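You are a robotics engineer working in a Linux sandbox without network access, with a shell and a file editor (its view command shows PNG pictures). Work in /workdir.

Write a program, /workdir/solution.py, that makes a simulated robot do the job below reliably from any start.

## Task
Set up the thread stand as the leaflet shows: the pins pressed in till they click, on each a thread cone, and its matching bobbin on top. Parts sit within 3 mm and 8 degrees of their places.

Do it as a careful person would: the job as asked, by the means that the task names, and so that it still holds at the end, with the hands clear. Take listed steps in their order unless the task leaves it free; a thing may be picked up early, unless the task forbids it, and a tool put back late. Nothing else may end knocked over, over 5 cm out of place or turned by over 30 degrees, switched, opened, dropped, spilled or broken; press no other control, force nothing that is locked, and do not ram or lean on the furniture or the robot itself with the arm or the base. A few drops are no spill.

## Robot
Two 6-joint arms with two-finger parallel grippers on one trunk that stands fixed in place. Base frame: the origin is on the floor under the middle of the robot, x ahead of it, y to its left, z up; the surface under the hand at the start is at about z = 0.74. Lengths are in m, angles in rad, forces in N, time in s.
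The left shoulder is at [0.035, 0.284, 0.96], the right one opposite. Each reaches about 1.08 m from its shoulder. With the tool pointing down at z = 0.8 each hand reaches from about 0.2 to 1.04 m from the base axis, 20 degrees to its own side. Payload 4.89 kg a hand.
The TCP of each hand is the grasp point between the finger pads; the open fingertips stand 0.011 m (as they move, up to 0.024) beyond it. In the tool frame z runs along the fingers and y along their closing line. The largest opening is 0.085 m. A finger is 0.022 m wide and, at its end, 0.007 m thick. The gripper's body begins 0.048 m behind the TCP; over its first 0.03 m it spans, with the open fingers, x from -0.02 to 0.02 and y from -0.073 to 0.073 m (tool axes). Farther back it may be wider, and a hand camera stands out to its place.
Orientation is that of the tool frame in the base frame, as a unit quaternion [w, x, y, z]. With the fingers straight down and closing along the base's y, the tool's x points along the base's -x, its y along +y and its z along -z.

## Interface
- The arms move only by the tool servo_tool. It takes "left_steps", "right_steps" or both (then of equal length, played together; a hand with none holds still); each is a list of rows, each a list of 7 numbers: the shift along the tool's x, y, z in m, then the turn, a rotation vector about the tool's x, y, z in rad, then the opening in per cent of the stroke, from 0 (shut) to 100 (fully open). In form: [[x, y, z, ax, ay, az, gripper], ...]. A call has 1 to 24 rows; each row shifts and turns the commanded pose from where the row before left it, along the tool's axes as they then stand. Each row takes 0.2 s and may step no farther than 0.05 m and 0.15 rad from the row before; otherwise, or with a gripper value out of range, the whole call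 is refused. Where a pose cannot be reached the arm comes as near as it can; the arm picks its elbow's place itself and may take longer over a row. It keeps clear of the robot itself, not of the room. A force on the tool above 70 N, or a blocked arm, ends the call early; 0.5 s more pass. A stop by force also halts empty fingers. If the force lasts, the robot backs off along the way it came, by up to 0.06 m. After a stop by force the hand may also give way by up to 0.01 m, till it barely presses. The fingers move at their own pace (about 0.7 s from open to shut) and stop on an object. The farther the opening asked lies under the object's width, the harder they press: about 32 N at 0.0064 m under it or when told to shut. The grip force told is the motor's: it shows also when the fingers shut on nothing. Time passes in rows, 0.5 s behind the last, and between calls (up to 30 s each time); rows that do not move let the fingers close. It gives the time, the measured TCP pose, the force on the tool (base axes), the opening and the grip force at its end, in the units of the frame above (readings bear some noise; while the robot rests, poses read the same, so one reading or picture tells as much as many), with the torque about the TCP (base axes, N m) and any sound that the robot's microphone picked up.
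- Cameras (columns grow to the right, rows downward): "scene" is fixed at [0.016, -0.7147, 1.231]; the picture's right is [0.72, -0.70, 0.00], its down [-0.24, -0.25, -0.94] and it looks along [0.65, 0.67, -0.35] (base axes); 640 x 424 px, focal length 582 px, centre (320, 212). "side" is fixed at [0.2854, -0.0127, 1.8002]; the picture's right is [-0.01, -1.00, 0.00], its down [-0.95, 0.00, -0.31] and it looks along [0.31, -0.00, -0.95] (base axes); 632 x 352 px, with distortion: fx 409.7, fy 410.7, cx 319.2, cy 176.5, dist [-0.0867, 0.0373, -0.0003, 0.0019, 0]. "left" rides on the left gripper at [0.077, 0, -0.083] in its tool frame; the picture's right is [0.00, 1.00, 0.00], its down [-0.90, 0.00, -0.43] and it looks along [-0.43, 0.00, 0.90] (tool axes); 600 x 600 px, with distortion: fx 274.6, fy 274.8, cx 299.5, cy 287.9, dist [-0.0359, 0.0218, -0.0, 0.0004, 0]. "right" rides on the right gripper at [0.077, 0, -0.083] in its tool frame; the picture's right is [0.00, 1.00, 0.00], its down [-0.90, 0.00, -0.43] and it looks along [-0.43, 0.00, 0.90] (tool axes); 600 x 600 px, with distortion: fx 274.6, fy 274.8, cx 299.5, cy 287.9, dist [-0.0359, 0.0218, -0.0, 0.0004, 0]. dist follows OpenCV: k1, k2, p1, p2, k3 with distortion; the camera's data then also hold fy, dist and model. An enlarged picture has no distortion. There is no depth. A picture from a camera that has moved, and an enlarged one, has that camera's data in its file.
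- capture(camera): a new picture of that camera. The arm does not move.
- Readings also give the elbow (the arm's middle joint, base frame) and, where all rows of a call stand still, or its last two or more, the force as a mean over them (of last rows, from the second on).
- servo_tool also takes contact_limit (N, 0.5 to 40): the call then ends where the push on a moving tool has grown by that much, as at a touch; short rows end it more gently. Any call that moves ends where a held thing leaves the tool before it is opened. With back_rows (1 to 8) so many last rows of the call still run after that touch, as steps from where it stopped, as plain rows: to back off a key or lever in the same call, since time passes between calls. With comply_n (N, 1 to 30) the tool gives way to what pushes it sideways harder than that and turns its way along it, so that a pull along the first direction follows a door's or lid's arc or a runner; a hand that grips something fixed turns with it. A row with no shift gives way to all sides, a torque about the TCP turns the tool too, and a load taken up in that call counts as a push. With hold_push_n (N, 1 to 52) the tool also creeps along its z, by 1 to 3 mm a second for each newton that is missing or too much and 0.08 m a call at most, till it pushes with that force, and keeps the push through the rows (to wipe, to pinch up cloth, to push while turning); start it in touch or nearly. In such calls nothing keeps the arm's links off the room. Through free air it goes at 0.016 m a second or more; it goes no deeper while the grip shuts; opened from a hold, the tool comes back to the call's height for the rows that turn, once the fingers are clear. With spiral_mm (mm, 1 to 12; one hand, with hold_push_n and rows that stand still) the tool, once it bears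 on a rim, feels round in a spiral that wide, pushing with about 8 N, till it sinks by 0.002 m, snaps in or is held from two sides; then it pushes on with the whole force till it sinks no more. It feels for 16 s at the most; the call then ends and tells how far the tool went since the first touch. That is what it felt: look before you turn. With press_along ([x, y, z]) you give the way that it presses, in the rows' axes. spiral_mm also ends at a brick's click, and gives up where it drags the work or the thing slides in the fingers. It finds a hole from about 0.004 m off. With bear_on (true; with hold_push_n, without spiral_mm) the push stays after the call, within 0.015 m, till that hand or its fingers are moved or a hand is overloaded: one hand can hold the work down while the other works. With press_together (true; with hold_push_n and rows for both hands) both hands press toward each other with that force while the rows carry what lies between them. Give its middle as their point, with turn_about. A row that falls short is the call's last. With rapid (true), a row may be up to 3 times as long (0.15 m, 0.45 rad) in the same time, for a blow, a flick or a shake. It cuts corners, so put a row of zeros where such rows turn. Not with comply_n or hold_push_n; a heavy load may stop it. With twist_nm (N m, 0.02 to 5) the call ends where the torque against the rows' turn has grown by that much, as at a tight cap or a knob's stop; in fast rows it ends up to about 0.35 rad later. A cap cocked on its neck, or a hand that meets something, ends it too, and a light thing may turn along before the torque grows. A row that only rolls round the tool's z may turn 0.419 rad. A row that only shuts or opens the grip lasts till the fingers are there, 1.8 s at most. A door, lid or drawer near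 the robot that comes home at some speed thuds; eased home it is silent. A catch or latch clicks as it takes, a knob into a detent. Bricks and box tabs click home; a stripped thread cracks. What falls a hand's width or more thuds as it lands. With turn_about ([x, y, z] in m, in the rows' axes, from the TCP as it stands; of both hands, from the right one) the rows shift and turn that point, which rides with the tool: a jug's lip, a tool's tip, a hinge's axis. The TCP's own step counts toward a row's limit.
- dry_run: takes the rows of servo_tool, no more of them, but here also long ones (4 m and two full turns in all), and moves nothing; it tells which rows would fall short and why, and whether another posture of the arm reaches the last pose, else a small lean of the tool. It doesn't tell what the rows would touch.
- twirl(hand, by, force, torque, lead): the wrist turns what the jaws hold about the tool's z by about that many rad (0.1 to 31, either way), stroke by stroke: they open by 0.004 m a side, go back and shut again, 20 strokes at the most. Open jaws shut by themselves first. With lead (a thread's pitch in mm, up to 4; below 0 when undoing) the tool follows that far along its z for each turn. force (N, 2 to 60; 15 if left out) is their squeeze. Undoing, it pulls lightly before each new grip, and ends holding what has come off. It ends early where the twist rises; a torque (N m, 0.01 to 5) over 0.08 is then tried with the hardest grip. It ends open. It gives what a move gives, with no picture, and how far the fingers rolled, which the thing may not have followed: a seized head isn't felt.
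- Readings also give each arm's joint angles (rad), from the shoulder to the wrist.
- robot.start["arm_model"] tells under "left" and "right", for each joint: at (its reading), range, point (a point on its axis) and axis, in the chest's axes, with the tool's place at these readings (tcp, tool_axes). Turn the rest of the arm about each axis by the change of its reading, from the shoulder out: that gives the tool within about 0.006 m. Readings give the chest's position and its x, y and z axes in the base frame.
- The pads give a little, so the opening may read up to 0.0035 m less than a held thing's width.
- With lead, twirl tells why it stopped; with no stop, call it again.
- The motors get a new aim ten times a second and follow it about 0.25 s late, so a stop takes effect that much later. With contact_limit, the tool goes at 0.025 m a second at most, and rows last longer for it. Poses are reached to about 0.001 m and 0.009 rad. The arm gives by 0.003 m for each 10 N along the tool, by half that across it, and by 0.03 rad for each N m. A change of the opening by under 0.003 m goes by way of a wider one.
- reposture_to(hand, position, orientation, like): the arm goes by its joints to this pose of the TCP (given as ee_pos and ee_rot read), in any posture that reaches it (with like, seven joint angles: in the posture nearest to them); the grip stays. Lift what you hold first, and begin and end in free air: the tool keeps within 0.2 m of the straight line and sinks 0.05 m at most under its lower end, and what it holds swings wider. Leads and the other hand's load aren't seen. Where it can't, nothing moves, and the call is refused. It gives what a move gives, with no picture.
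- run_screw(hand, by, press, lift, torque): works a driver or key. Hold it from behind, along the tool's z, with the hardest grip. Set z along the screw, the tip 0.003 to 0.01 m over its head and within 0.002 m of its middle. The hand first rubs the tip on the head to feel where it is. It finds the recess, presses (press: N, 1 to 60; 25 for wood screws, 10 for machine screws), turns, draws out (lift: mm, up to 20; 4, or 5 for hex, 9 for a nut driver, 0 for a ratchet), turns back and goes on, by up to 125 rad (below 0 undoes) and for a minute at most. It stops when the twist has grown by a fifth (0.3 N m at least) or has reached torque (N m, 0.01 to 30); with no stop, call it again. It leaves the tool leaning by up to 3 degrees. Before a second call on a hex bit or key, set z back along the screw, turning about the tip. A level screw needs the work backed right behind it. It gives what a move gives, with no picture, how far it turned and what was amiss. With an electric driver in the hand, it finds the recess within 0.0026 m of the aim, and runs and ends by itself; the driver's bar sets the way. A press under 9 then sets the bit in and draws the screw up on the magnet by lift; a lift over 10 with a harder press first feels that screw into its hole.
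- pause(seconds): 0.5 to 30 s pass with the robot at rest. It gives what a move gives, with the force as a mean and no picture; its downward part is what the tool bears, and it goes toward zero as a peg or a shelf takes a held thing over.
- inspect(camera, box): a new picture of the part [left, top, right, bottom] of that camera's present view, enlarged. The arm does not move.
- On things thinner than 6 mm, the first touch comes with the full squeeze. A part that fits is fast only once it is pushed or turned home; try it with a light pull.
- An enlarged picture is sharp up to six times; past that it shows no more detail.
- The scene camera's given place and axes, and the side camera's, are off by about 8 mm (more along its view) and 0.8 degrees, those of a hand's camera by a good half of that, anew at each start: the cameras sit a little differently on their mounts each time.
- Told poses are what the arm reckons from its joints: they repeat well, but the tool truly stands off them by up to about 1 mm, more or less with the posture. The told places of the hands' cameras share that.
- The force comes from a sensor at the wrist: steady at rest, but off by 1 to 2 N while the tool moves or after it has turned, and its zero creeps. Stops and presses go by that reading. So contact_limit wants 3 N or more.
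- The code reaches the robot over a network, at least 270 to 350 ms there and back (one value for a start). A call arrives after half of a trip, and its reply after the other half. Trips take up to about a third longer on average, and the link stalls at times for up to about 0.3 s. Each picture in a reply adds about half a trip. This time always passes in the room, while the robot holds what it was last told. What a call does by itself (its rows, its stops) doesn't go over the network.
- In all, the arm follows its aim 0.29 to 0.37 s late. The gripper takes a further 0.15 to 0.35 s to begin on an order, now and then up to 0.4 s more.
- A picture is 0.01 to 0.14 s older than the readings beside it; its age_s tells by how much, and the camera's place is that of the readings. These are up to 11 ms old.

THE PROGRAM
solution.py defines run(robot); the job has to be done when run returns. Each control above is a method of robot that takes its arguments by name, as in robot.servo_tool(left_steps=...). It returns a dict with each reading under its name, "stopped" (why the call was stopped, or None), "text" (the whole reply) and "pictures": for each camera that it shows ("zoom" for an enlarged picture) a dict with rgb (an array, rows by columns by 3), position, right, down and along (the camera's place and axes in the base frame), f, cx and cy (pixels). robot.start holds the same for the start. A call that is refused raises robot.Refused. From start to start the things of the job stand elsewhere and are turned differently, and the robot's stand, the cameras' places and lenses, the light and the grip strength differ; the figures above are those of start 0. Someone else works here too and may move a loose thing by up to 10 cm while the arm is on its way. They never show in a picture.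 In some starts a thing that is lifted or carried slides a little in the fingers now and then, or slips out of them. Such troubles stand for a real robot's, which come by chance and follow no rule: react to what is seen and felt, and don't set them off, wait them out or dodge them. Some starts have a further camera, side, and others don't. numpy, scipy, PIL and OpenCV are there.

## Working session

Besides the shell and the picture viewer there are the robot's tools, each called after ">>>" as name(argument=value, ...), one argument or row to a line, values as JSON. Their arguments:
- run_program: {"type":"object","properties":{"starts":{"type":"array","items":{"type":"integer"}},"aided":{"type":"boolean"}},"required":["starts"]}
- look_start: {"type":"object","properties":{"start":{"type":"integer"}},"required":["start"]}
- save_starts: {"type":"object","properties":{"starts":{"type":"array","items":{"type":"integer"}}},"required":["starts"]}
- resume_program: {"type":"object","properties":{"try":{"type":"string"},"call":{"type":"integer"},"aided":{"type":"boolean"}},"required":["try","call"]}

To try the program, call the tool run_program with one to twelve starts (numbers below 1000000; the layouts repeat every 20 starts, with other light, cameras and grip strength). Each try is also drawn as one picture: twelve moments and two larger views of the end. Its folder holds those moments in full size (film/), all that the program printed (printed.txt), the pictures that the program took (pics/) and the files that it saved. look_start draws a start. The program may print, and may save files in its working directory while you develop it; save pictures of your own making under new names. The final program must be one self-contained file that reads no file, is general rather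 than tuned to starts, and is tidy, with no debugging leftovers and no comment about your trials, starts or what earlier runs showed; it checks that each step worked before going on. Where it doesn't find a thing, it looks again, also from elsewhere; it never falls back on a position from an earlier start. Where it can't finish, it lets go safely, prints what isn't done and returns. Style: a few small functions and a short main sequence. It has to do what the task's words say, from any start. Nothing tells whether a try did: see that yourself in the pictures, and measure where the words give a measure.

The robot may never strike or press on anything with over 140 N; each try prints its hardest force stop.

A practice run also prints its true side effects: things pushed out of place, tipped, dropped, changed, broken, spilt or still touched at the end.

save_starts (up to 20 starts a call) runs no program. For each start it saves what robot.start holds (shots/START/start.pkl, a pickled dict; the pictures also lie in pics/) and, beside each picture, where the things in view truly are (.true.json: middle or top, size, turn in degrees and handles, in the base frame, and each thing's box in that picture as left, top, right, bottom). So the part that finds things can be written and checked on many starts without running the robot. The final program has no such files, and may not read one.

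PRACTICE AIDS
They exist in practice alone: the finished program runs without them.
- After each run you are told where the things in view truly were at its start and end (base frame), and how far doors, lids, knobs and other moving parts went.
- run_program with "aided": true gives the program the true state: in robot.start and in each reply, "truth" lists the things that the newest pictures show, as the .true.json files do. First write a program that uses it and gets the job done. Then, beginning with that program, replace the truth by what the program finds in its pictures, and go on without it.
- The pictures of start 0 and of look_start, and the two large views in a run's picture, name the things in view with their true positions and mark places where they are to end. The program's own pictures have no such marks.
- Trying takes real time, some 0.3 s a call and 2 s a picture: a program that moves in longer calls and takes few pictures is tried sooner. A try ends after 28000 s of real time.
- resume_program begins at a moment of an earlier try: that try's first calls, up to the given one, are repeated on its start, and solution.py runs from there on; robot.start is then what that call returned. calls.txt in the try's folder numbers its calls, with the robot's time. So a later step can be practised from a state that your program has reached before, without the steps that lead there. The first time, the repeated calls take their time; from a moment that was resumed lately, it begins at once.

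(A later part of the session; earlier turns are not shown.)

View /workdir/v/scene0.png

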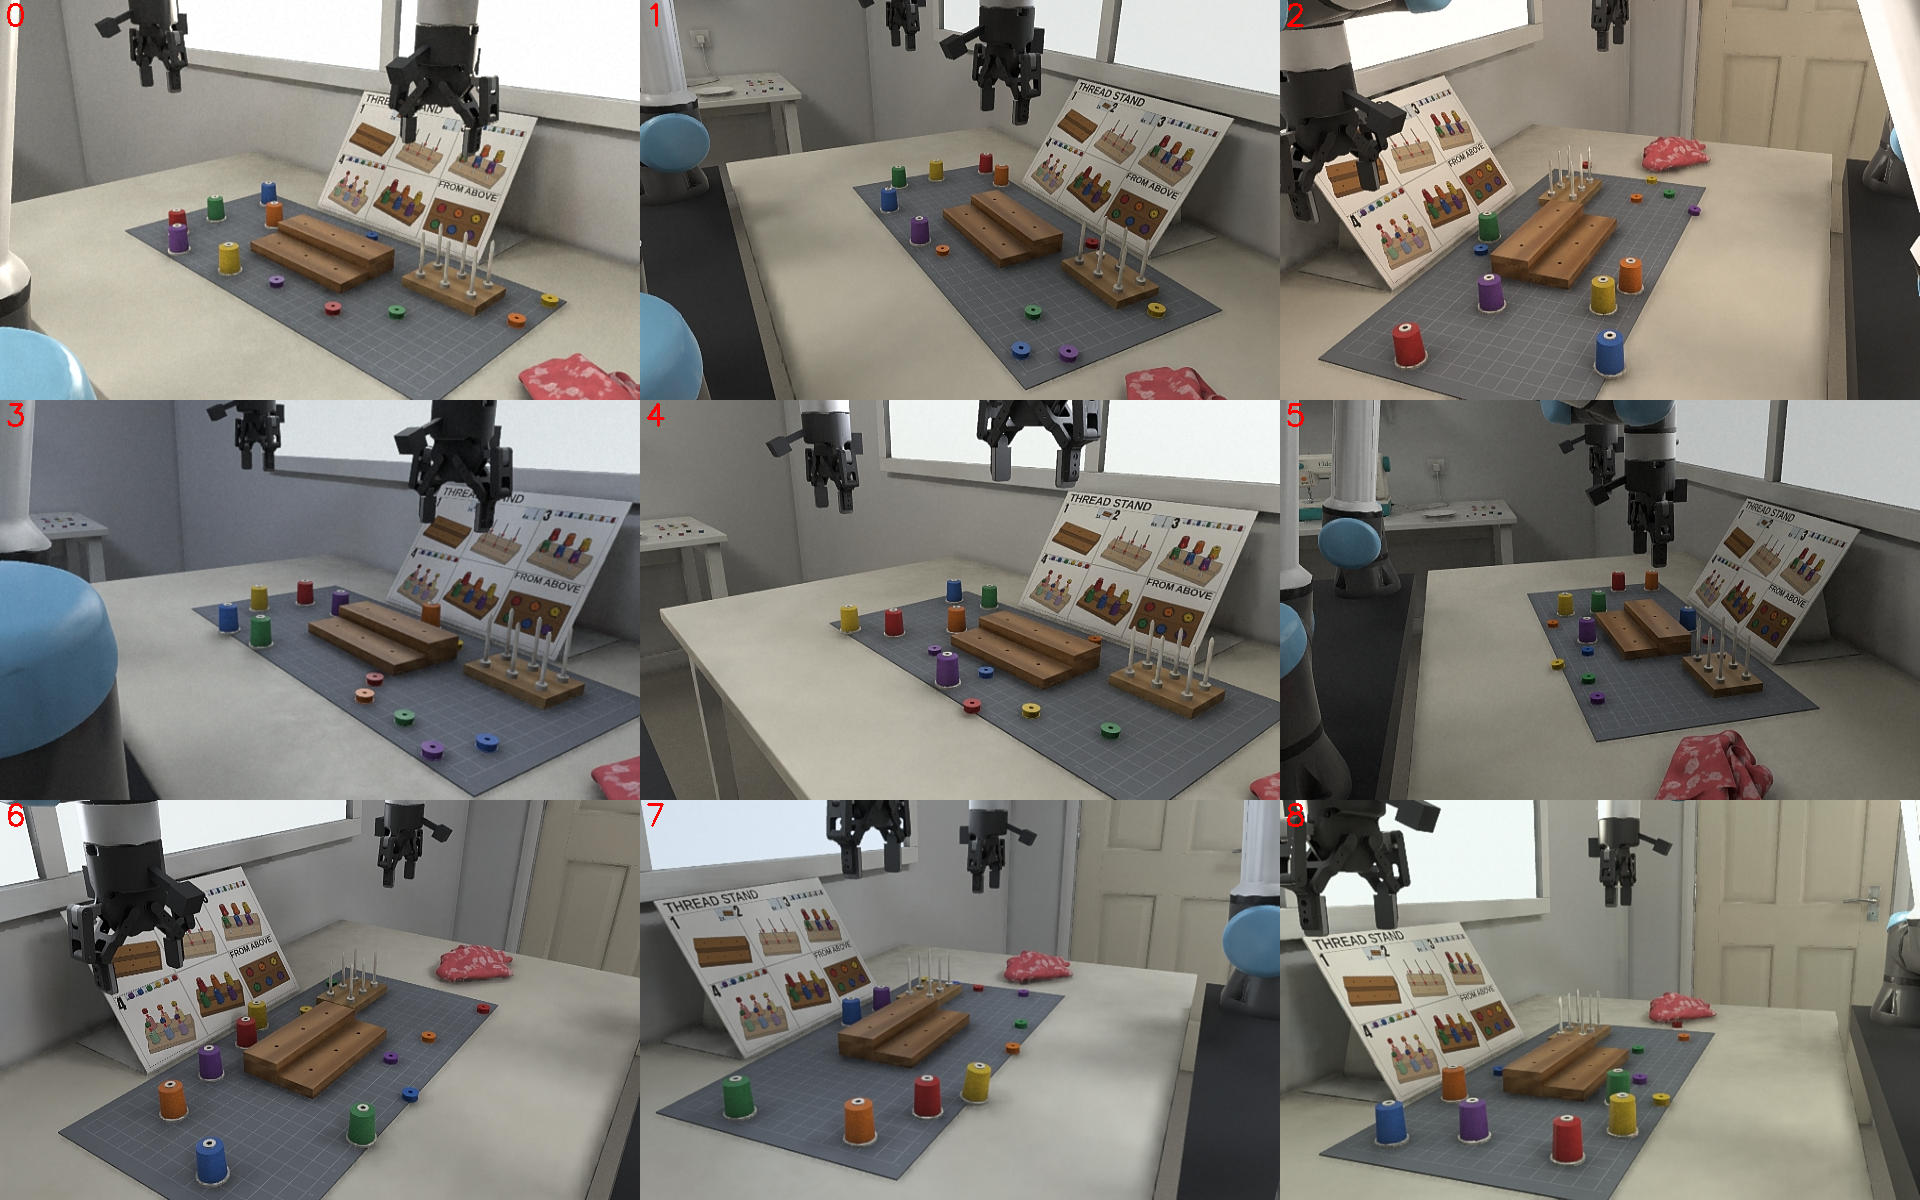

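View /workdir/v/side0.png

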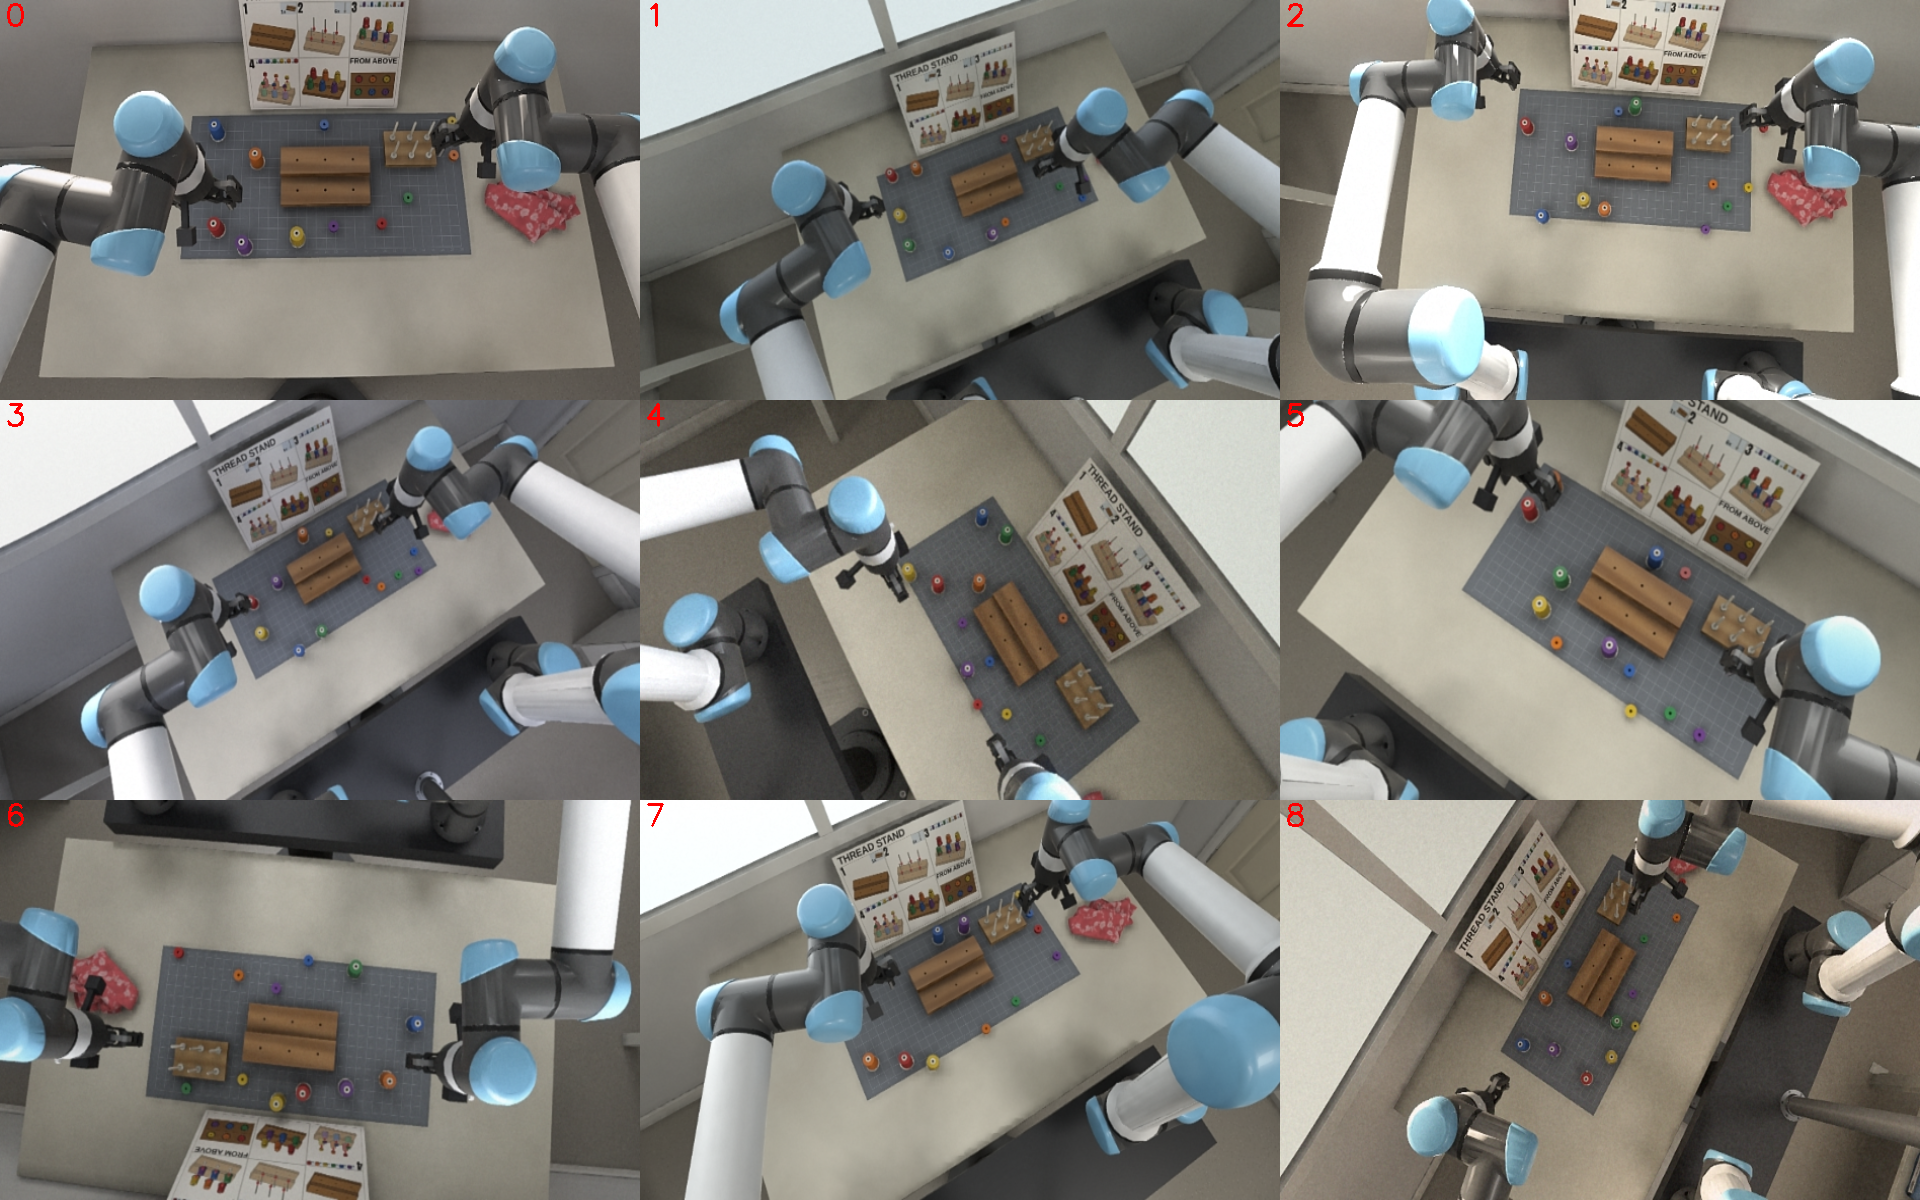

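View /workdir/v/side1.png

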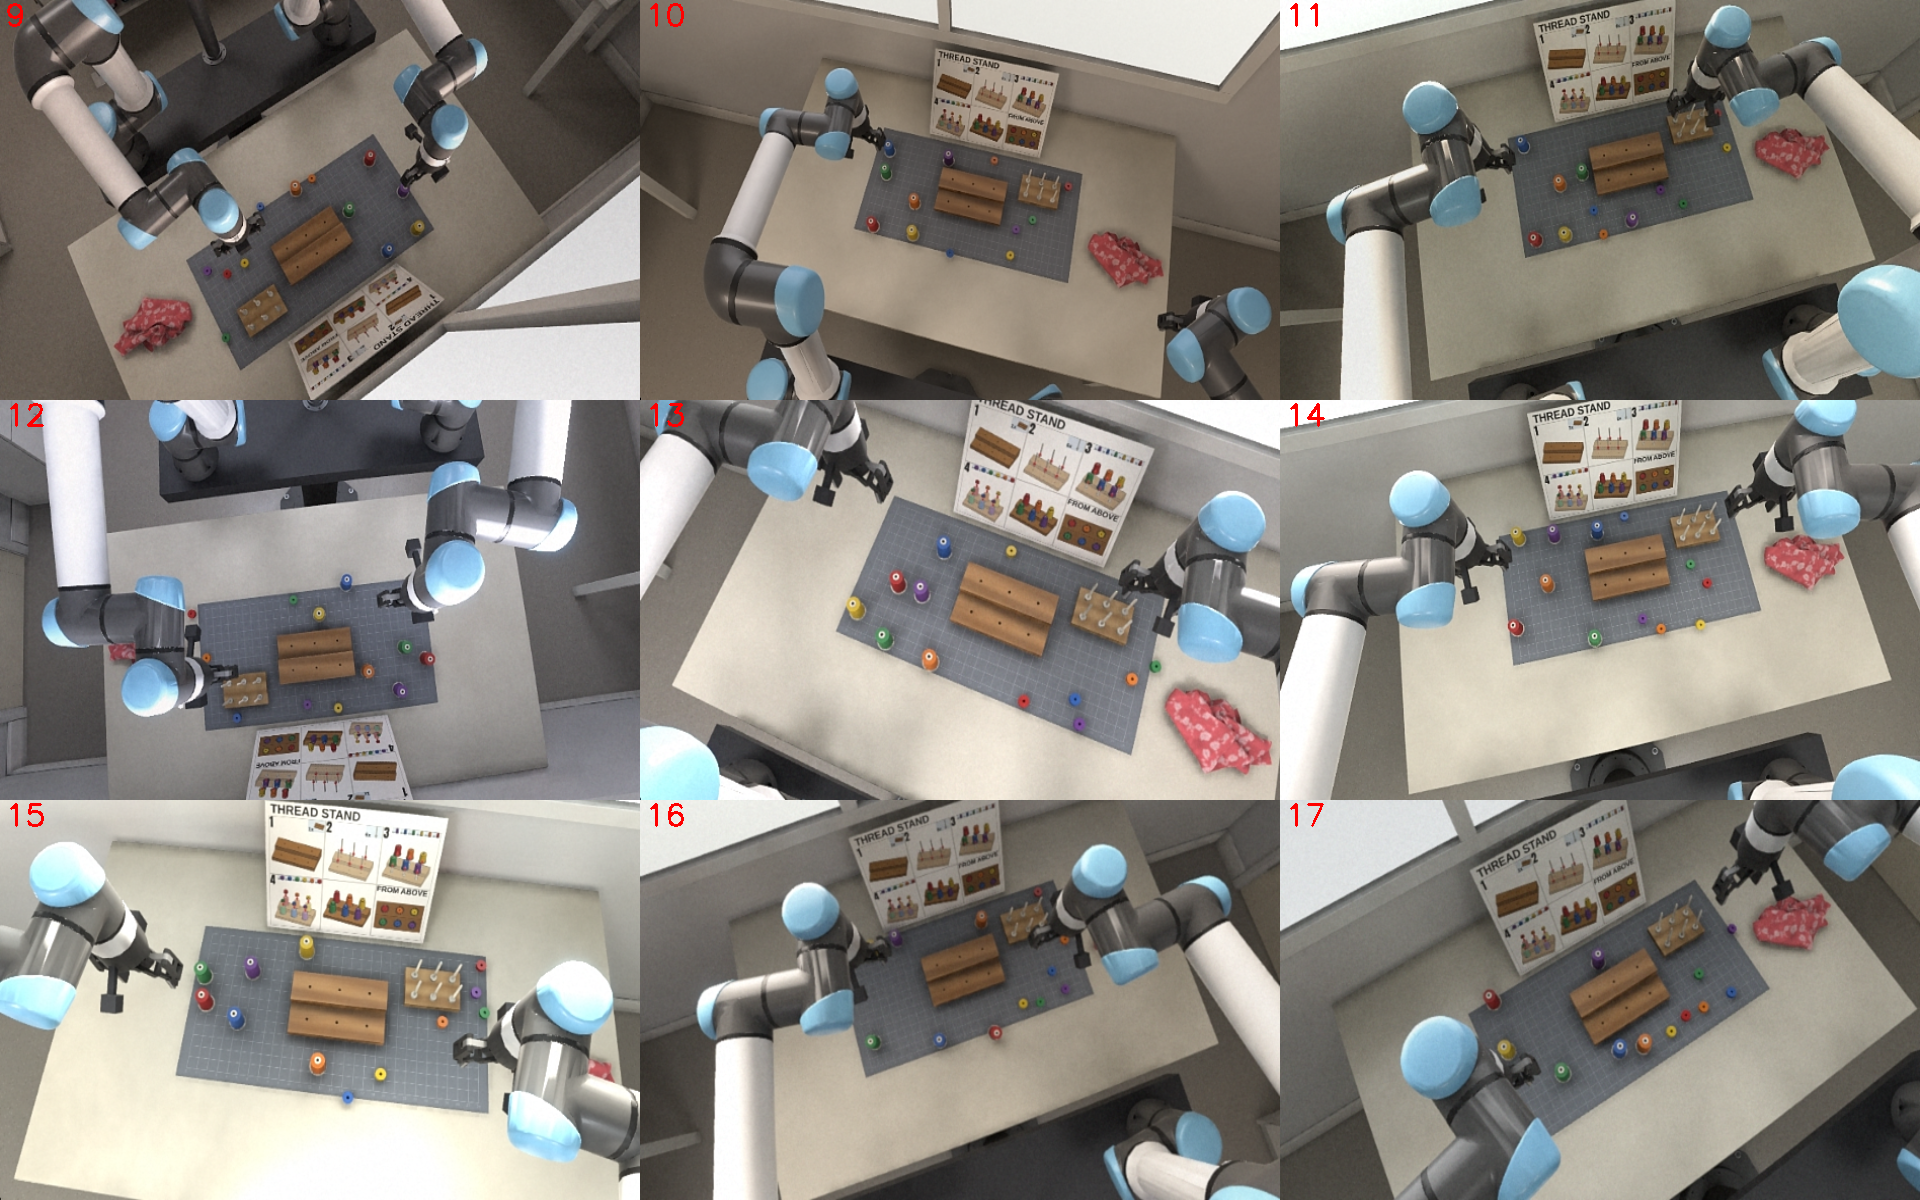

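```bash
cd /workdir; cat > solution.py <<'E'
import numpy as np, cv2
def run(robot):
    r=robot.inspect(camera='side',box=[230,0,410,110])
    print(r['text']); print({k:v for k,v in r['pictures']['zoom'].items() if k!='rgb'}, r['pictures']['zoom']['rgb'].shape)
    r=robot.inspect(camera='scene',box=[395,230,515,340])
    r=robot.inspect(camera='scene',box=[240,210,400,320])
    r=robot.inspect(camera='scene',box=[200,240,306,320])
    r=robot.inspect(camera='right',box=[270,265,370,365])
    print(r['text']); print({k:v for k,v in r['pictures']['zoom'].items() if k!='rgb'}, r['pictures']['zoom']['rgb'].shape)
    r=robot.servo_tool(right_steps=[[0.04,0,-0.04,0,0,0,100]]*5)
    print(r['text'], r.keys(), r['pictures'].keys())
    r=robot.inspect(camera='scene',box=[315,90,545,280])
    r=robot.capture(camera='right')
    print(r['text'], r.keys(), r['pictures'].keys())
    print(r.get('truth'))
E
python - <<'E'
import pickle,glob,json,numpy as np
A=[];B=[]
for s in range(20):
    T={}
    for f in glob.glob(f'/workdir/shots/{s}/pics/*.true.json'):
        for t in json.load(open(f))['things']:
            T[(t['name'],tuple(t['centre']))]=t
    print(s,[(t['centre'][:2],t['yaw']) for k,t in sorted(T.items()) if 'pin' in k[0]], [(k[0],t['tilt']) for k,t in T.items() if t['tilt']])
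    A+=[t['centre'] for k,t in T.items() if 'cone' in k[0]];B+=[t['centre'] for k,t in T.items() if 'bobb' in k[0]]
    P=np.array([t['centre'][:2] for k,t in T.items() if 'pin' not in k[0]]);N=[k[0] for k in T if 'pin' not in k[0]]
    D=np.linalg.norm(P[:,None]-P[None],axis=2)+np.eye(len(P));i,j=np.unravel_index(D.argmin(),D.shape);print('   ',D.min(),N[i],N[j])
print(np.min(A,0),np.max(A,0),np.min(B,0),np.max(B,0))
E
```

```text
0 [([0.738, -0.313], -90.0), ([0.738, -0.265], -90.0), ([0.738, -0.217], -90.0), ([0.786, -0.217], -90.0)] []
    0.0847230783199005 red thread cone purple thread cone
1 [([0.688, -0.263], -90.0), ([0.688, -0.215], -90.0), ([0.688, -0.167], -90.0), ([0.736, -0.167], -90.0)] []
    0.0632455532033676 large orange bobbin purple thread cone
2 [([0.688, -0.313], -90.0), ([0.688, -0.265], -90.0), ([0.688, -0.217], -90.0), ([0.736, -0.217], -90.0)] [('large purple bobbin', 13)]
    0.053600373133029594 green thread cone large blue bobbin
3 [([0.688, -0.313], -90.0), ([0.688, -0.265], -90.0), ([0.688, -0.217], -90.0), ([0.736, -0.217], -90.0)] []
    0.057801384066473734 large red bobbin large orange bobbin
4 [([0.788, -0.263], -90.0), ([0.788, -0.215], -90.0), ([0.788, -0.167], -90.0), ([0.836, -0.167], -90.0)] []
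    0.06865857557508755 large blue bobbin purple thread cone
5 [([0.688, -0.213], -90.0), ([0.688, -0.165], -90.0), ([0.688, -0.117], -90.0), ([0.736, -0.117], -90.0)] [('large yellow bobbin', 10)]
    0.06453681120105022 large blue bobbin purple thread cone
6 [([0.688, -0.263], -90.0), ([0.688, -0.215], -90.0), ([0.688, -0.167], -90.0), ([0.736, -0.167], -90.0)] []
    0.0702637886823647 red thread cone yellow thread cone
7 [([0.688, -0.413], -90.0), ([0.688, -0.365], -90.0), ([0.688, -0.317], -90.0), ([0.736, -0.317], -90.0)] [('yellow thread cone', 7)]
    0.06113100686231164 large red bobbin large blue bobbin
8 [([0.688, -0.313], -90.0), ([0.688, -0.265], -90.0), ([0.688, -0.217], -90.0), ([0.736, -0.217], -90.0)] []
    0.06425729530566938 large yellow bobbin green thread cone
9 [([0.688, -0.313], -90.0), ([0.688, -0.265], -90.0), ([0.688, -0.217], -90.0), ([0.736, -0.217], -90.0)] [('large blue bobbin', 10)]
    0.06506919393998976 large red bobbin large yellow bobbin
10 [([0.788, -0.263], -90.0), ([0.788, -0.215], -90.0), ([0.788, -0.167], -90.0), ([0.836, -0.167], -90.0)] [('large blue bobbin', 14)]
    0.06735725647619559 large green bobbin large purple bobbin
11 [([0.688, -0.313], -90.0), ([0.688, -0.265], -90.0), ([0.688, -0.217], -90.0), ([0.736, -0.217], -90.0)] []
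    0.07550496672405069 large orange bobbin large blue bobbin
12 [([0.738, -0.363], -90.0), ([0.738, -0.315], -90.0), ([0.738, -0.267], -90.0), ([0.786, -0.267], -90.0)] [('blue thread cone', 7)]
    0.07854934754662198 red thread cone green thread cone
13 [([0.688, -0.263], -90.0), ([0.688, -0.215], -90.0), ([0.688, -0.167], -90.0), ([0.736, -0.167], -90.0)] [('large green bobbin', 8)]
    0.05188448708429137 large blue bobbin large purple bobbin
14 [([0.738, -0.413], -90.0), ([0.738, -0.365], -90.0), ([0.738, -0.317], -90.0), ([0.786, -0.317], -90.0)] [('large yellow bobbin', 14)]
    0.059816385714952756 large orange bobbin large purple bobbin
15 [([0.788, -0.413], -90.0), ([0.788, -0.365], -90.0), ([0.788, -0.317], -90.0), ([0.836, -0.317], -90.0)] [('large blue bobbin', 14)]
    0.051478150704934944 large green bobbin large purple bobbin
16 [([0.688, -0.313], -90.0), ([0.688, -0.265], -90.0), ([0.688, -0.217], -90.0), ([0.736, -0.217], -90.0)] [('red thread cone', 7)]
    0.054571054598569035 large yellow bobbin large green bobbin
17 [([0.738, -0.213], -90.0), ([0.738, -0.165], -90.0), ([0.738, -0.117], -90.0), ([0.786, -0.117], -90.0)] [('large purple bobbin', 13)]
    0.05445181356024793 large red bobbin large orange bobbin
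18 [([0.738, -0.363], -90.0), ([0.738, -0.315], -90.0), ([0.738, -0.267], -90.0), ([0.786, -0.267], -90.0)] [('orange thread cone', 7)]
    0.04079215610874229 large orange bobbin large green bobbin
19 [([0.738, -0.213], -90.0), ([0.738, -0.165], -90.0), ([0.738, -0.117], -90.0), ([0.786, -0.117], -90.0)] []
    0.043680659335683096 large blue bobbin large purple bobbin
[ 0.439 -0.243  0.77 ] [0.875 0.405 0.771] [ 0.441 -0.5    0.746] [0.887 0.182 0.749]
```

>>> run_program(
  starts=[0],
  aided=true,
)

```text
start 0: the program crashed; ended at 3 s after 6 calls; force stops 0; side effects: none; picture: runs/002_start0/film.png
truly, at the start (base frame, m): red thread cone middle [0.566, 0.254, 0.771], turned 16.0 degrees; large red bobbin middle [0.573, -0.177, 0.749], turned -177.0 degrees; orange thread cone middle [0.735, 0.155, 0.771], turned -56.0 degrees; large orange bobbin middle [0.744, -0.388, 0.749], turned -69.0 degrees; yellow thread cone middle [0.541, 0.044, 0.771], turned 74.0 degrees; large yellow bobbin middle [0.837, -0.394, 0.749], turned -140.0 degrees; green thread cone middle [0.668, 0.27, 0.771], turned -144.0 degrees; large green bobbin middle [0.635, -0.251, 0.749], turned -88.0 degrees; blue thread cone middle [0.813, 0.269, 0.771], turned 33.0 degrees; large blue bobbin middle [0.831, -0.03, 0.749], turned 85.0 degrees; purple thread cone middle [0.523, 0.181, 0.771], turned 178.0 degrees; large purple bobbin middle [0.568, -0.05, 0.749], turned 151.0 degrees; spool pin middle [0.738, -0.217, 0.798], turned -90.0 degrees; spool pin middle [0.738, -0.265, 0.798], turned -90.0 degrees; spool pin middle [0.738, -0.313, 0.798], turned -90.0 degrees; spool pin middle [0.786, -0.217, 0.798], turned -90.0 degrees
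truly, at the end (base frame, m): red thread cone middle [0.566, 0.254, 0.771], turned 16.0 degrees; large red bobbin middle [0.573, -0.177, 0.749], turned -177.0 degrees; orange thread cone middle [0.735, 0.155, 0.771], turned -56.0 degrees; large orange bobbin middle [0.744, -0.388, 0.749], turned -69.0 degrees; yellow thread cone middle [0.541, 0.044, 0.771], turned 74.0 degrees; large yellow bobbin middle [0.837, -0.394, 0.749], turned -140.0 degrees; green thread cone middle [0.668, 0.27, 0.771], turned -144.0 degrees; large green bobbin middle [0.635, -0.251, 0.749], turned -88.0 degrees; blue thread cone middle [0.813, 0.269, 0.771], turned 33.0 degrees; large blue bobbin middle [0.831, -0.03, 0.749], turned 85.0 degrees; purple thread cone middle [0.523, 0.181, 0.771], turned 178.0 degrees; large purple bobbin middle [0.568, -0.05, 0.749], turned 151.0 degrees; spool pin middle [0.738, -0.217, 0.798], turned -90.0 degrees; spool pin middle [0.738, -0.265, 0.798], turned -90.0 degrees; spool pin middle [0.738, -0.313, 0.798], turned -90.0 degrees; spool pin middle [0.786, -0.217, 0.798], turned -90.0 degrees
3.11 times; it has an f, cx and cy of its own
{'position': array([ 0.2854, -0.0127,  1.8002]), 'right': array([-0.0051, -1.    ,  0.    ]), 'down': array([-0.9519,  0.0048, -0.3064]), 'along': array([ 0.3064, -0.0015, -0.9519]), 'f': 1272.9, 'cx': 314.1, 'cy': 557.6, 'age_s': 0.076} (351, 632, 3)
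5.98 times; it has an f, cx and cy of its own
{'position': array([ 0.5526, -0.3019,  1.1229]), 'right': array([-7.0e-04,  1.0e+00,  1.1e-03]), 'down': array([9.029e-01, 1.000e-04, 4.300e-01]), 'along': array([ 0.43  ,  0.0013, -0.9029]), 'f': 1641.2, 'cx': 176.6, 'cy': 137.2, 'age_s': 0.031} (600, 600, 3)
Traceback (most recent call last):
  File "solution.py", line 10, in run
    r=robot.servo_tool(right_steps=[[0.04,0,-0.04,0,0,0,100]]*5)
Refused: row 1 steps farther than a row can; nothing moved
```

```bash
cd /workdir; ls -R runs/002_start0; cat runs/002_start0/calls.txt; python - <<'E'
import cv2,glob,numpy as np
fs=sorted(glob.glob('runs/002_start0/pics/*zoom*.png'))
ims=[cv2.imread(f) for f in fs]
H=600
can=np.zeros((1060,1920,3),np.uint8)
for i,im in enumerate(ims):
    y=(i//3)*450;x=(i%3)*640
    can[y:y+im.shape[0],x:x+im.shape[1]]=im
cv2.imwrite('v/a.png',can)
E
```

```text
runs/002_start0:
calls.txt
film
film.png
pics
printed.txt
solution.py

runs/002_start0/film:
00_0s.png
01_0s.png
02_0s.png
03_0s.png
04_0s.png
05_0s.png
06_3s.png
07_3s.png
08_3s.png
09_3s.png
10_3s.png
11_3s.png

runs/002_start0/pics:
000_left.json
000_left.png
000_right.json
000_right.png
000_scene.json
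000_scene.png
000_side.json
000_side.png
001_zoom.json
001_zoom.png
002_zoom.json
002_zoom.png
003_zoom.json
003_zoom.png
004_zoom.json
004_zoom.png
005_zoom.json
005_zoom.png
1 0.2 s inspect
2 0.8 s inspect
3 1.4 s inspect
4 1.9 s inspect
5 2.5 s inspect
```

View /workdir/v/a.png

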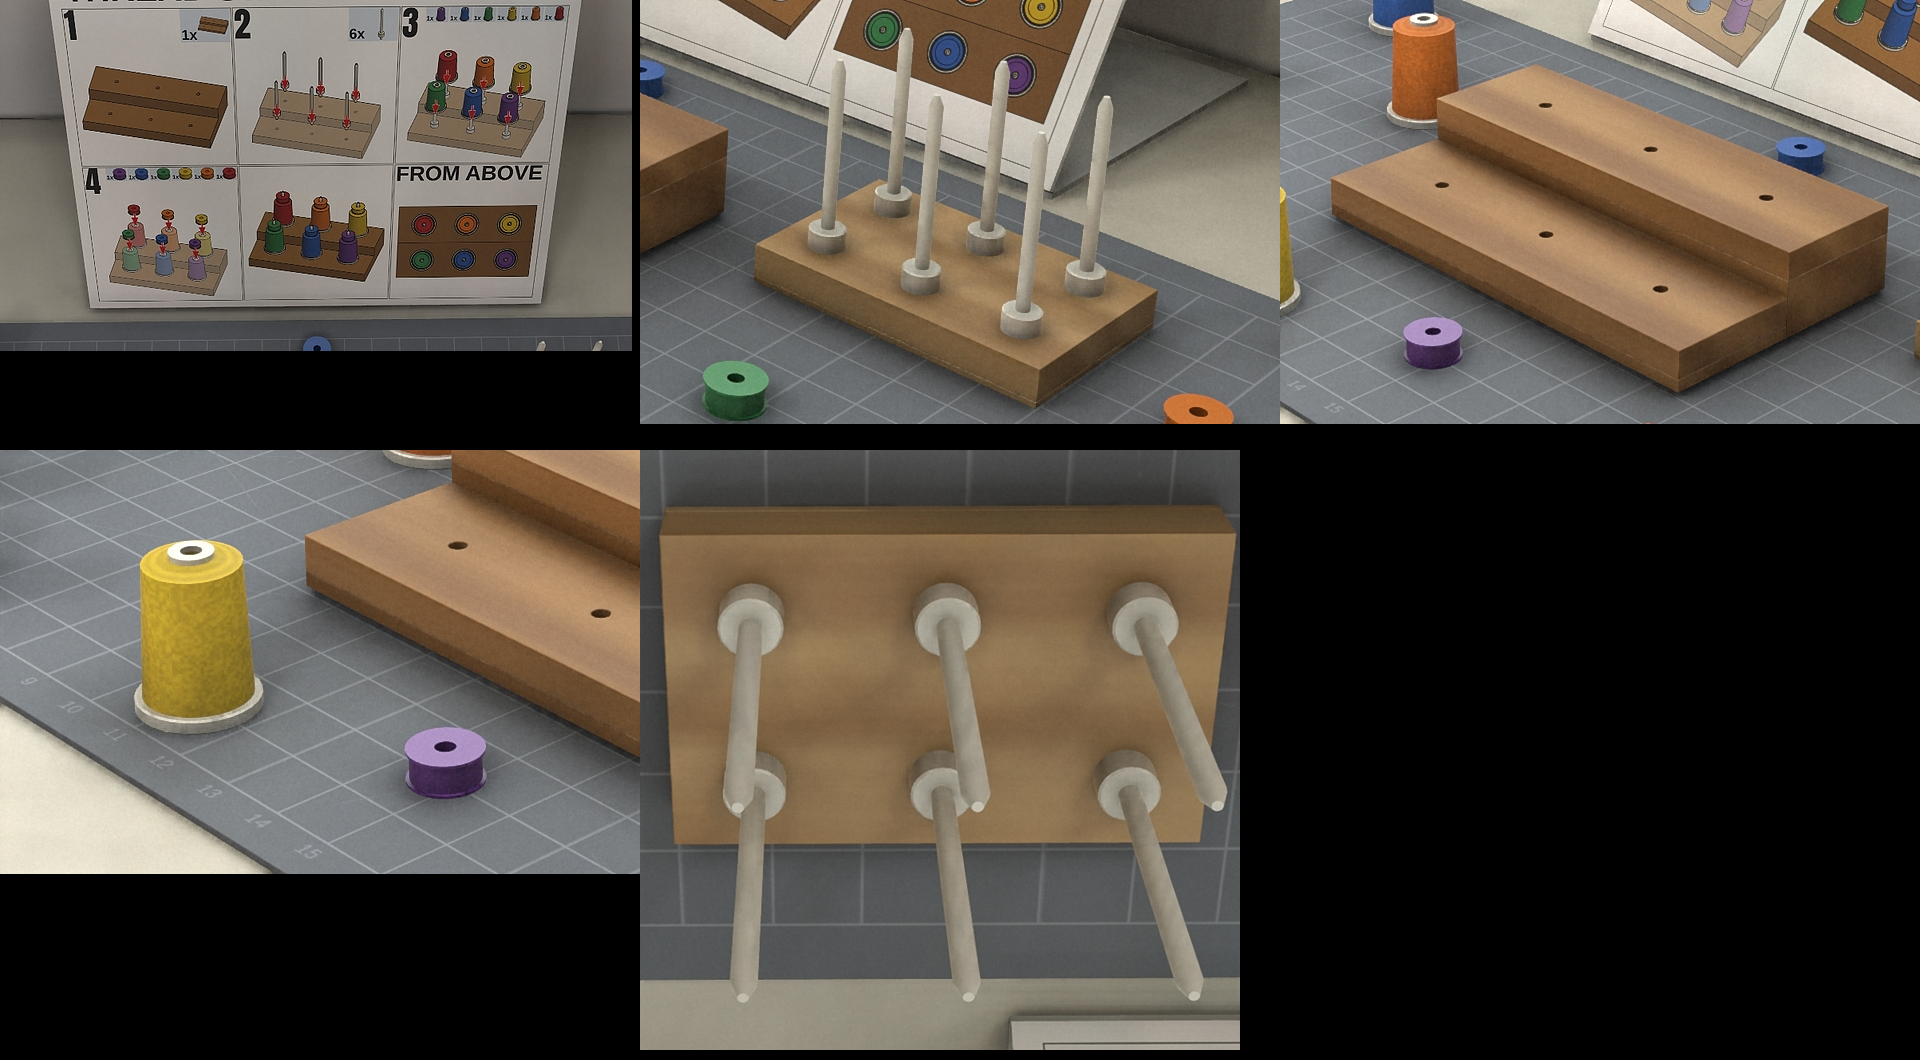

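View /workdir/runs/002_start0/film.png

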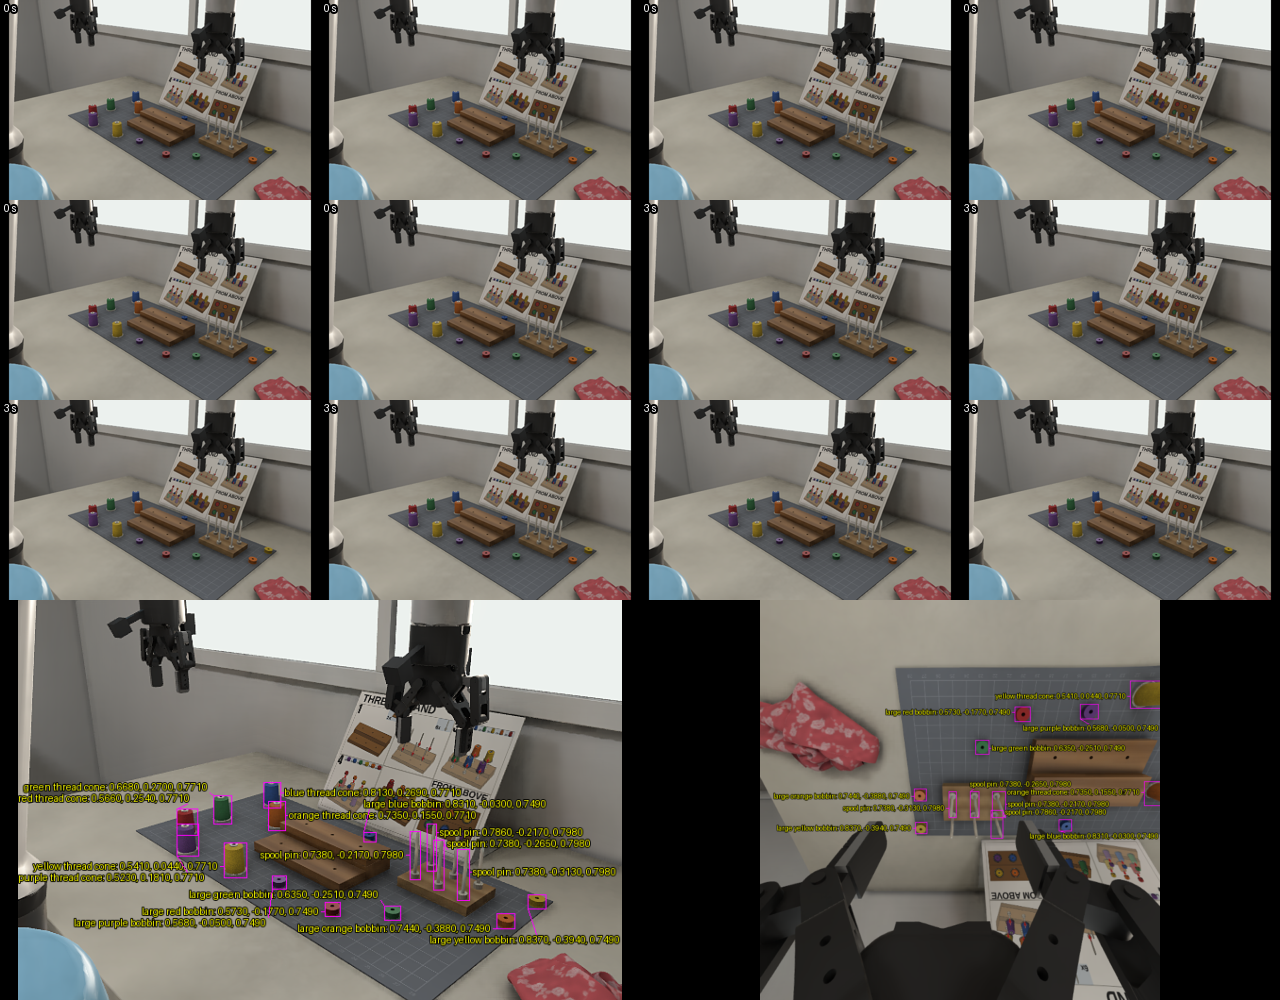

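```bash
cd /workdir; cat > leaf.py <<'E'
import pickle,numpy as np,cv2
def proj(p,X):
    d=X-p['position'];z=d@p['along'];x=d@p['right']/z;y=d@p['down']/z
    if 'dist' in p:
        k1,k2,p1,p2,k3=p['dist'];r=x*x+y*y;k=1+k1*r+k2*r*r
        x,y=x*k+2*p1*x*y+p2*(r+2*x*x),y*k+p1*(r+2*y*y)+2*p2*x*y
    return p['f']*x+p['cx'],p.get('fy',p['f'])*y+p['cy']
ims=[]
for s in range(20):
    d=pickle.load(open(f'shots/{s}/start.pkl','rb'));p=d['pictures']['side']
    xs=np.arange(1.2,0.35,-0.003);ys=np.arange(0.6,-0.75,-0.003)
    X=np.stack(list(np.meshgrid(xs,ys,indexing='ij'))+[np.full((len(xs),len(ys)),0.75)],-1)
    u,v=proj(p,X);im=cv2.remap(p['rgb'][:,:,::-1],u.astype('f'),v.astype('f'),cv2.INTER_CUBIC)
    for x in (0.5,0.7,0.9): cv2.line(im,(0,int((1.2-x)/.003)),(15,int((1.2-x)/.003)),(0,0,255))
    cv2.line(im,(200,270),(200,290),(0,0,255))
    cv2.putText(im,str(s),(5,25),0,1,(0,0,255),2);ims.append(im)
cv2.imwrite('v/a.png',np.vstack([np.hstack(ims[i:i+4]) for i in range(0,20,4)]))
E
python leaf.py
```

```text
(no output)
```

View /workdir/v/a.png

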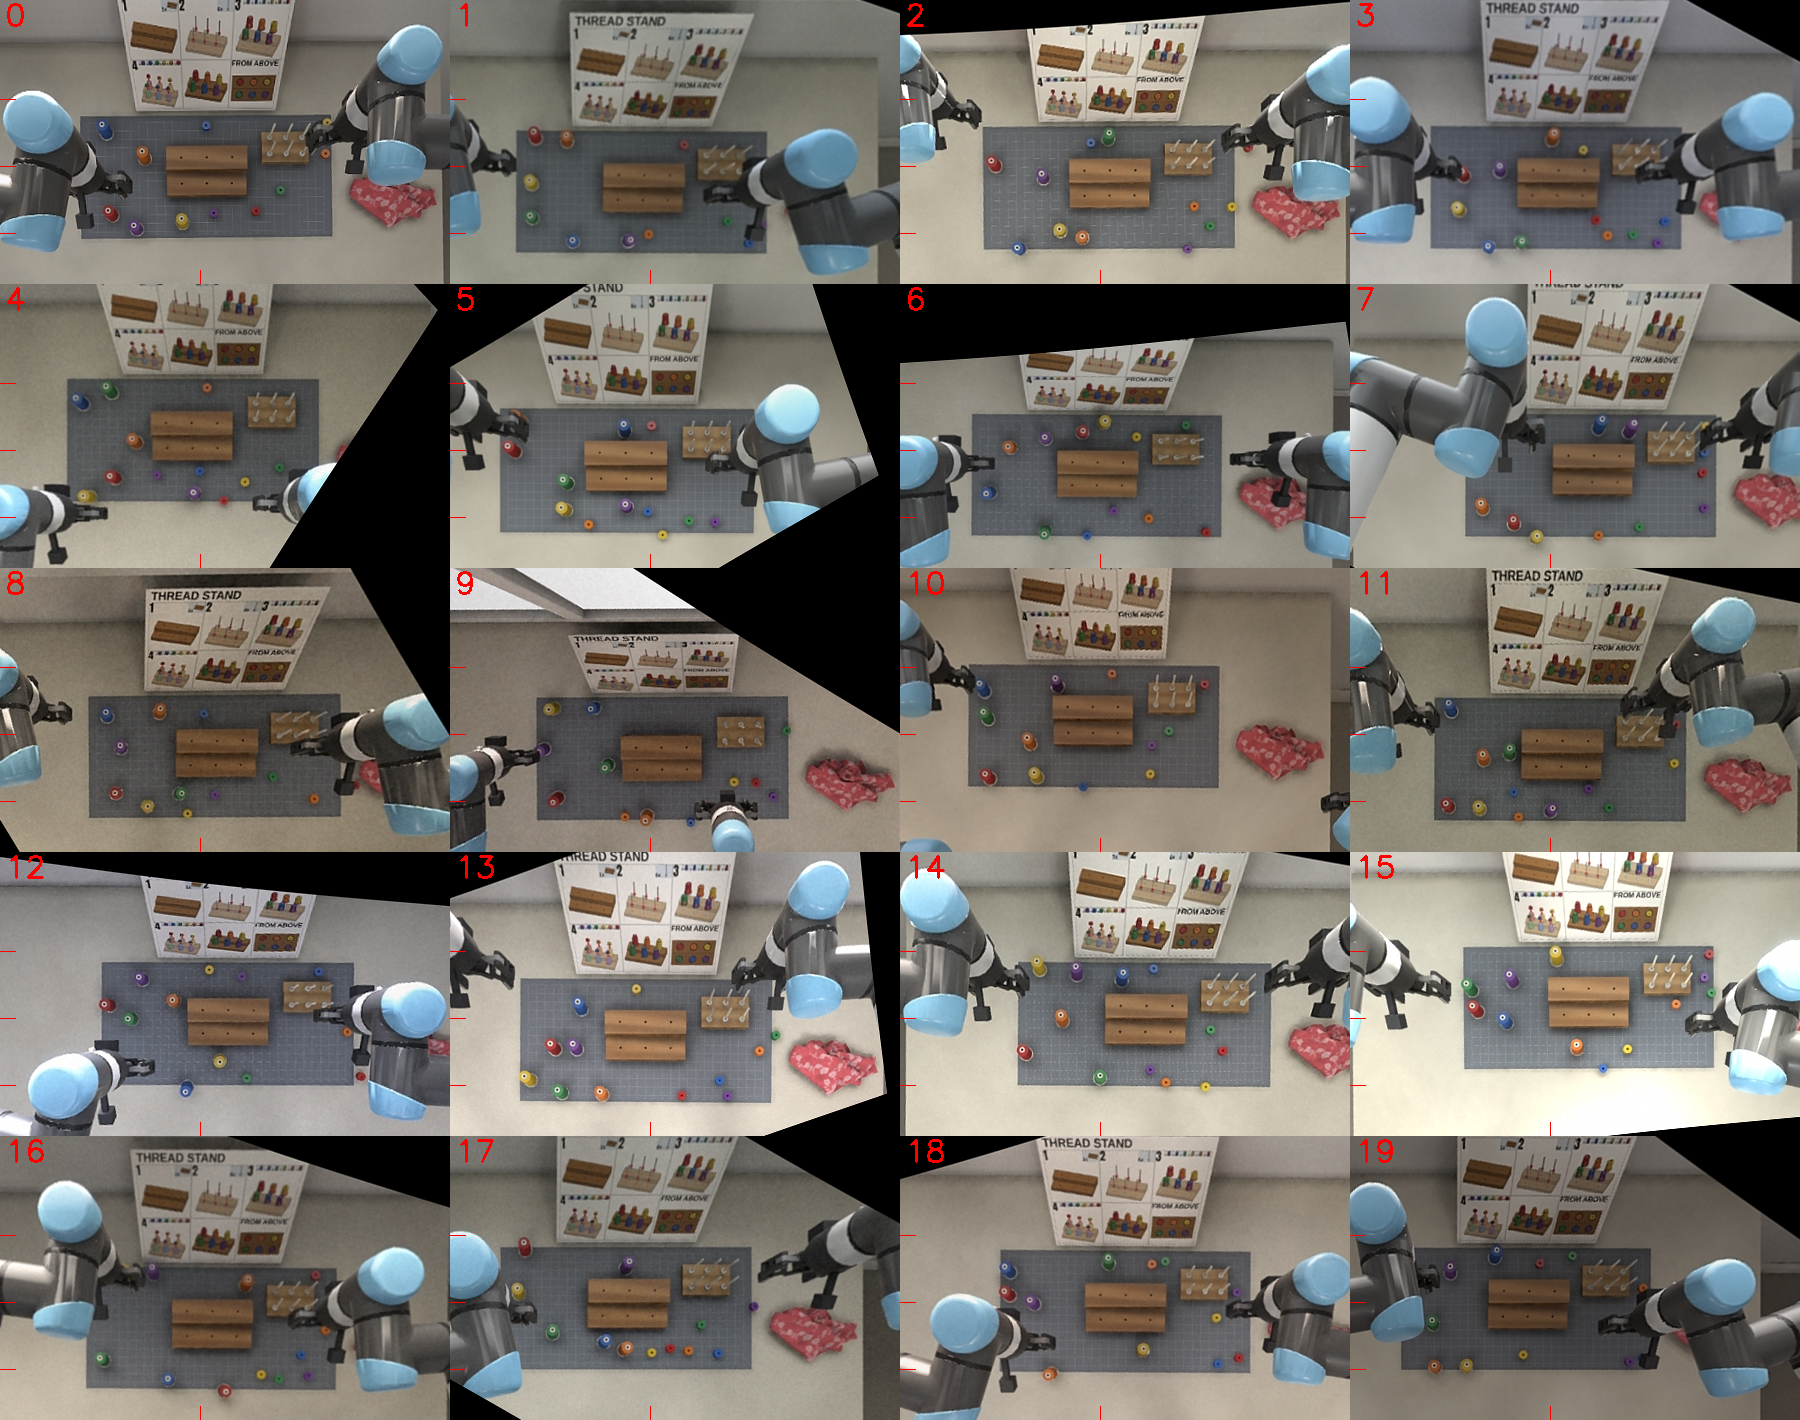

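```bash
cd /workdir; cat > lib0.py <<'E'
import numpy as np, cv2, time, pickle
from scipy.spatial.transform import Rotation as Rot
def down(yaw=0.,pitch=0.,roll=0.):
    return Rot.from_euler('z',yaw).as_matrix()@np.diag([-1.,1,-1])@Rot.from_euler('yx',[pitch,roll]).as_matrix()
class Arm:
    def __init__(s,robot,name):
        s.robot=robot;s.name=name;s.grip=100;s.take(robot.start);s.grip=100 if s.gap>0.08 else (0 if s.r[name+'_grip_force']>5 else s.gap/.00085)
    def take(s,r):
        s.r=r;n=s.name;s.p=np.array(r[n+'_ee_pos']);s.R=Rot.from_quat(r[n+'_ee_rot'],scalar_first=True).as_matrix()
        s.F=np.array(r[n+'_force']);s.gap=r[n+'_finger_gap'];return r
    def rows(s,rows,**k):
        t=time.time()
        r=s.take(s.robot.servo_tool(**{s.name+'_steps':[[float(x) for x in q] for q in rows]},**k))
        extra=[l for l in r['text'].split('\n') if not l.startswith(('left_','right_','chest','time_s'))]
        print(f"t={r['time_s']} n={len(rows)} p={s.p} F={s.F} T={r[s.name+'_torque']} gap={s.gap} gf={r[s.name+'_grip_force']} st={r['stopped']} {extra} {list(r.get('pictures',{}))} real={time.time()-t:.1f}")
        return r
    def go(s,p,R=None,grip=None,step=.04,turn=.14,still=0,**k):
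        R=s.R if R is None else R
        if grip is not None: s.grip=grip
        d=np.array(p)-s.p;w=Rot.from_matrix(s.R.T@R).as_rotvec()
        n=int(max(1,np.ceil(np.linalg.norm(d)/step),np.ceil(np.linalg.norm(w)/turn)))
        rows=[[*((s.R@Rot.from_rotvec(w*i/n).as_matrix()).T@d/n),*(w/n),s.grip] for i in range(n)]+[[0]*6+[s.grip]]*still
        for i in range(0,len(rows),24): r=s.rows(rows[i:i+24],**k)
        print('    err',np.round((s.p-p)*1000,2),np.round(Rot.from_matrix(s.R@R.T).as_rotvec(),4))
        return r
    def jaw(s,g):
        s.grip=g;return s.rows([[0]*6+[g]])
def proj(p,X):
    d=np.asarray(X)-p['position'];z=d@p['along'];x=d@p['right']/z;y=d@p['down']/z
    if 'dist' in p:
        k1,k2,p1,p2,k3=p['dist'];r=x*x+y*y;k=1+k1*r+k2*r*r
        x,y=x*k+2*p1*x*y+p2*(r+2*x*x),y*k+p1*(r+2*y*y)+2*p2*x*y
    return np.stack([p['f']*x+p['cx'],p.get('fy',p['f'])*y+p['cy']],-1)
E
cat > p1.py <<'E'
def run(robot):
    a=Arm(robot,'right');l=Arm(robot,'left');D=[]
    l.go([0.45,0.45,1.07],down())
    print(l.r.keys())
    S=np.array([0.685,-0.02,0.77])
    for yaw,dz,pitch,g in [(0,.17,0,100),(0,.08,0,100),(1.2,.10,0,100),(-1.2,.10,0,100),(0,.10,0.4,50),(0,.10,-0.3,0)]:
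        R=down(yaw,pitch)
        a.go(S-R[:,2]*dz,R,grip=g)
        t=time.time();r=robot.capture(camera='right');t1=time.time()
        z=robot.inspect(camera='right',box=[150,130,450,430]);print('pic',t1-t,time.time()-t1,r.keys(),z.keys(),r['text'])
        q=robot.pause(seconds=0.5)
        print(q['right_ee_pos'],q['right_ee_rot'],q['right_joint angles'])
        D.append((a.r,r,z,q))
    pickle.dump(D,open('d1.pkl','wb'))
E
cat lib0.py p1.py > solution.py
```

```text
(no output)
```

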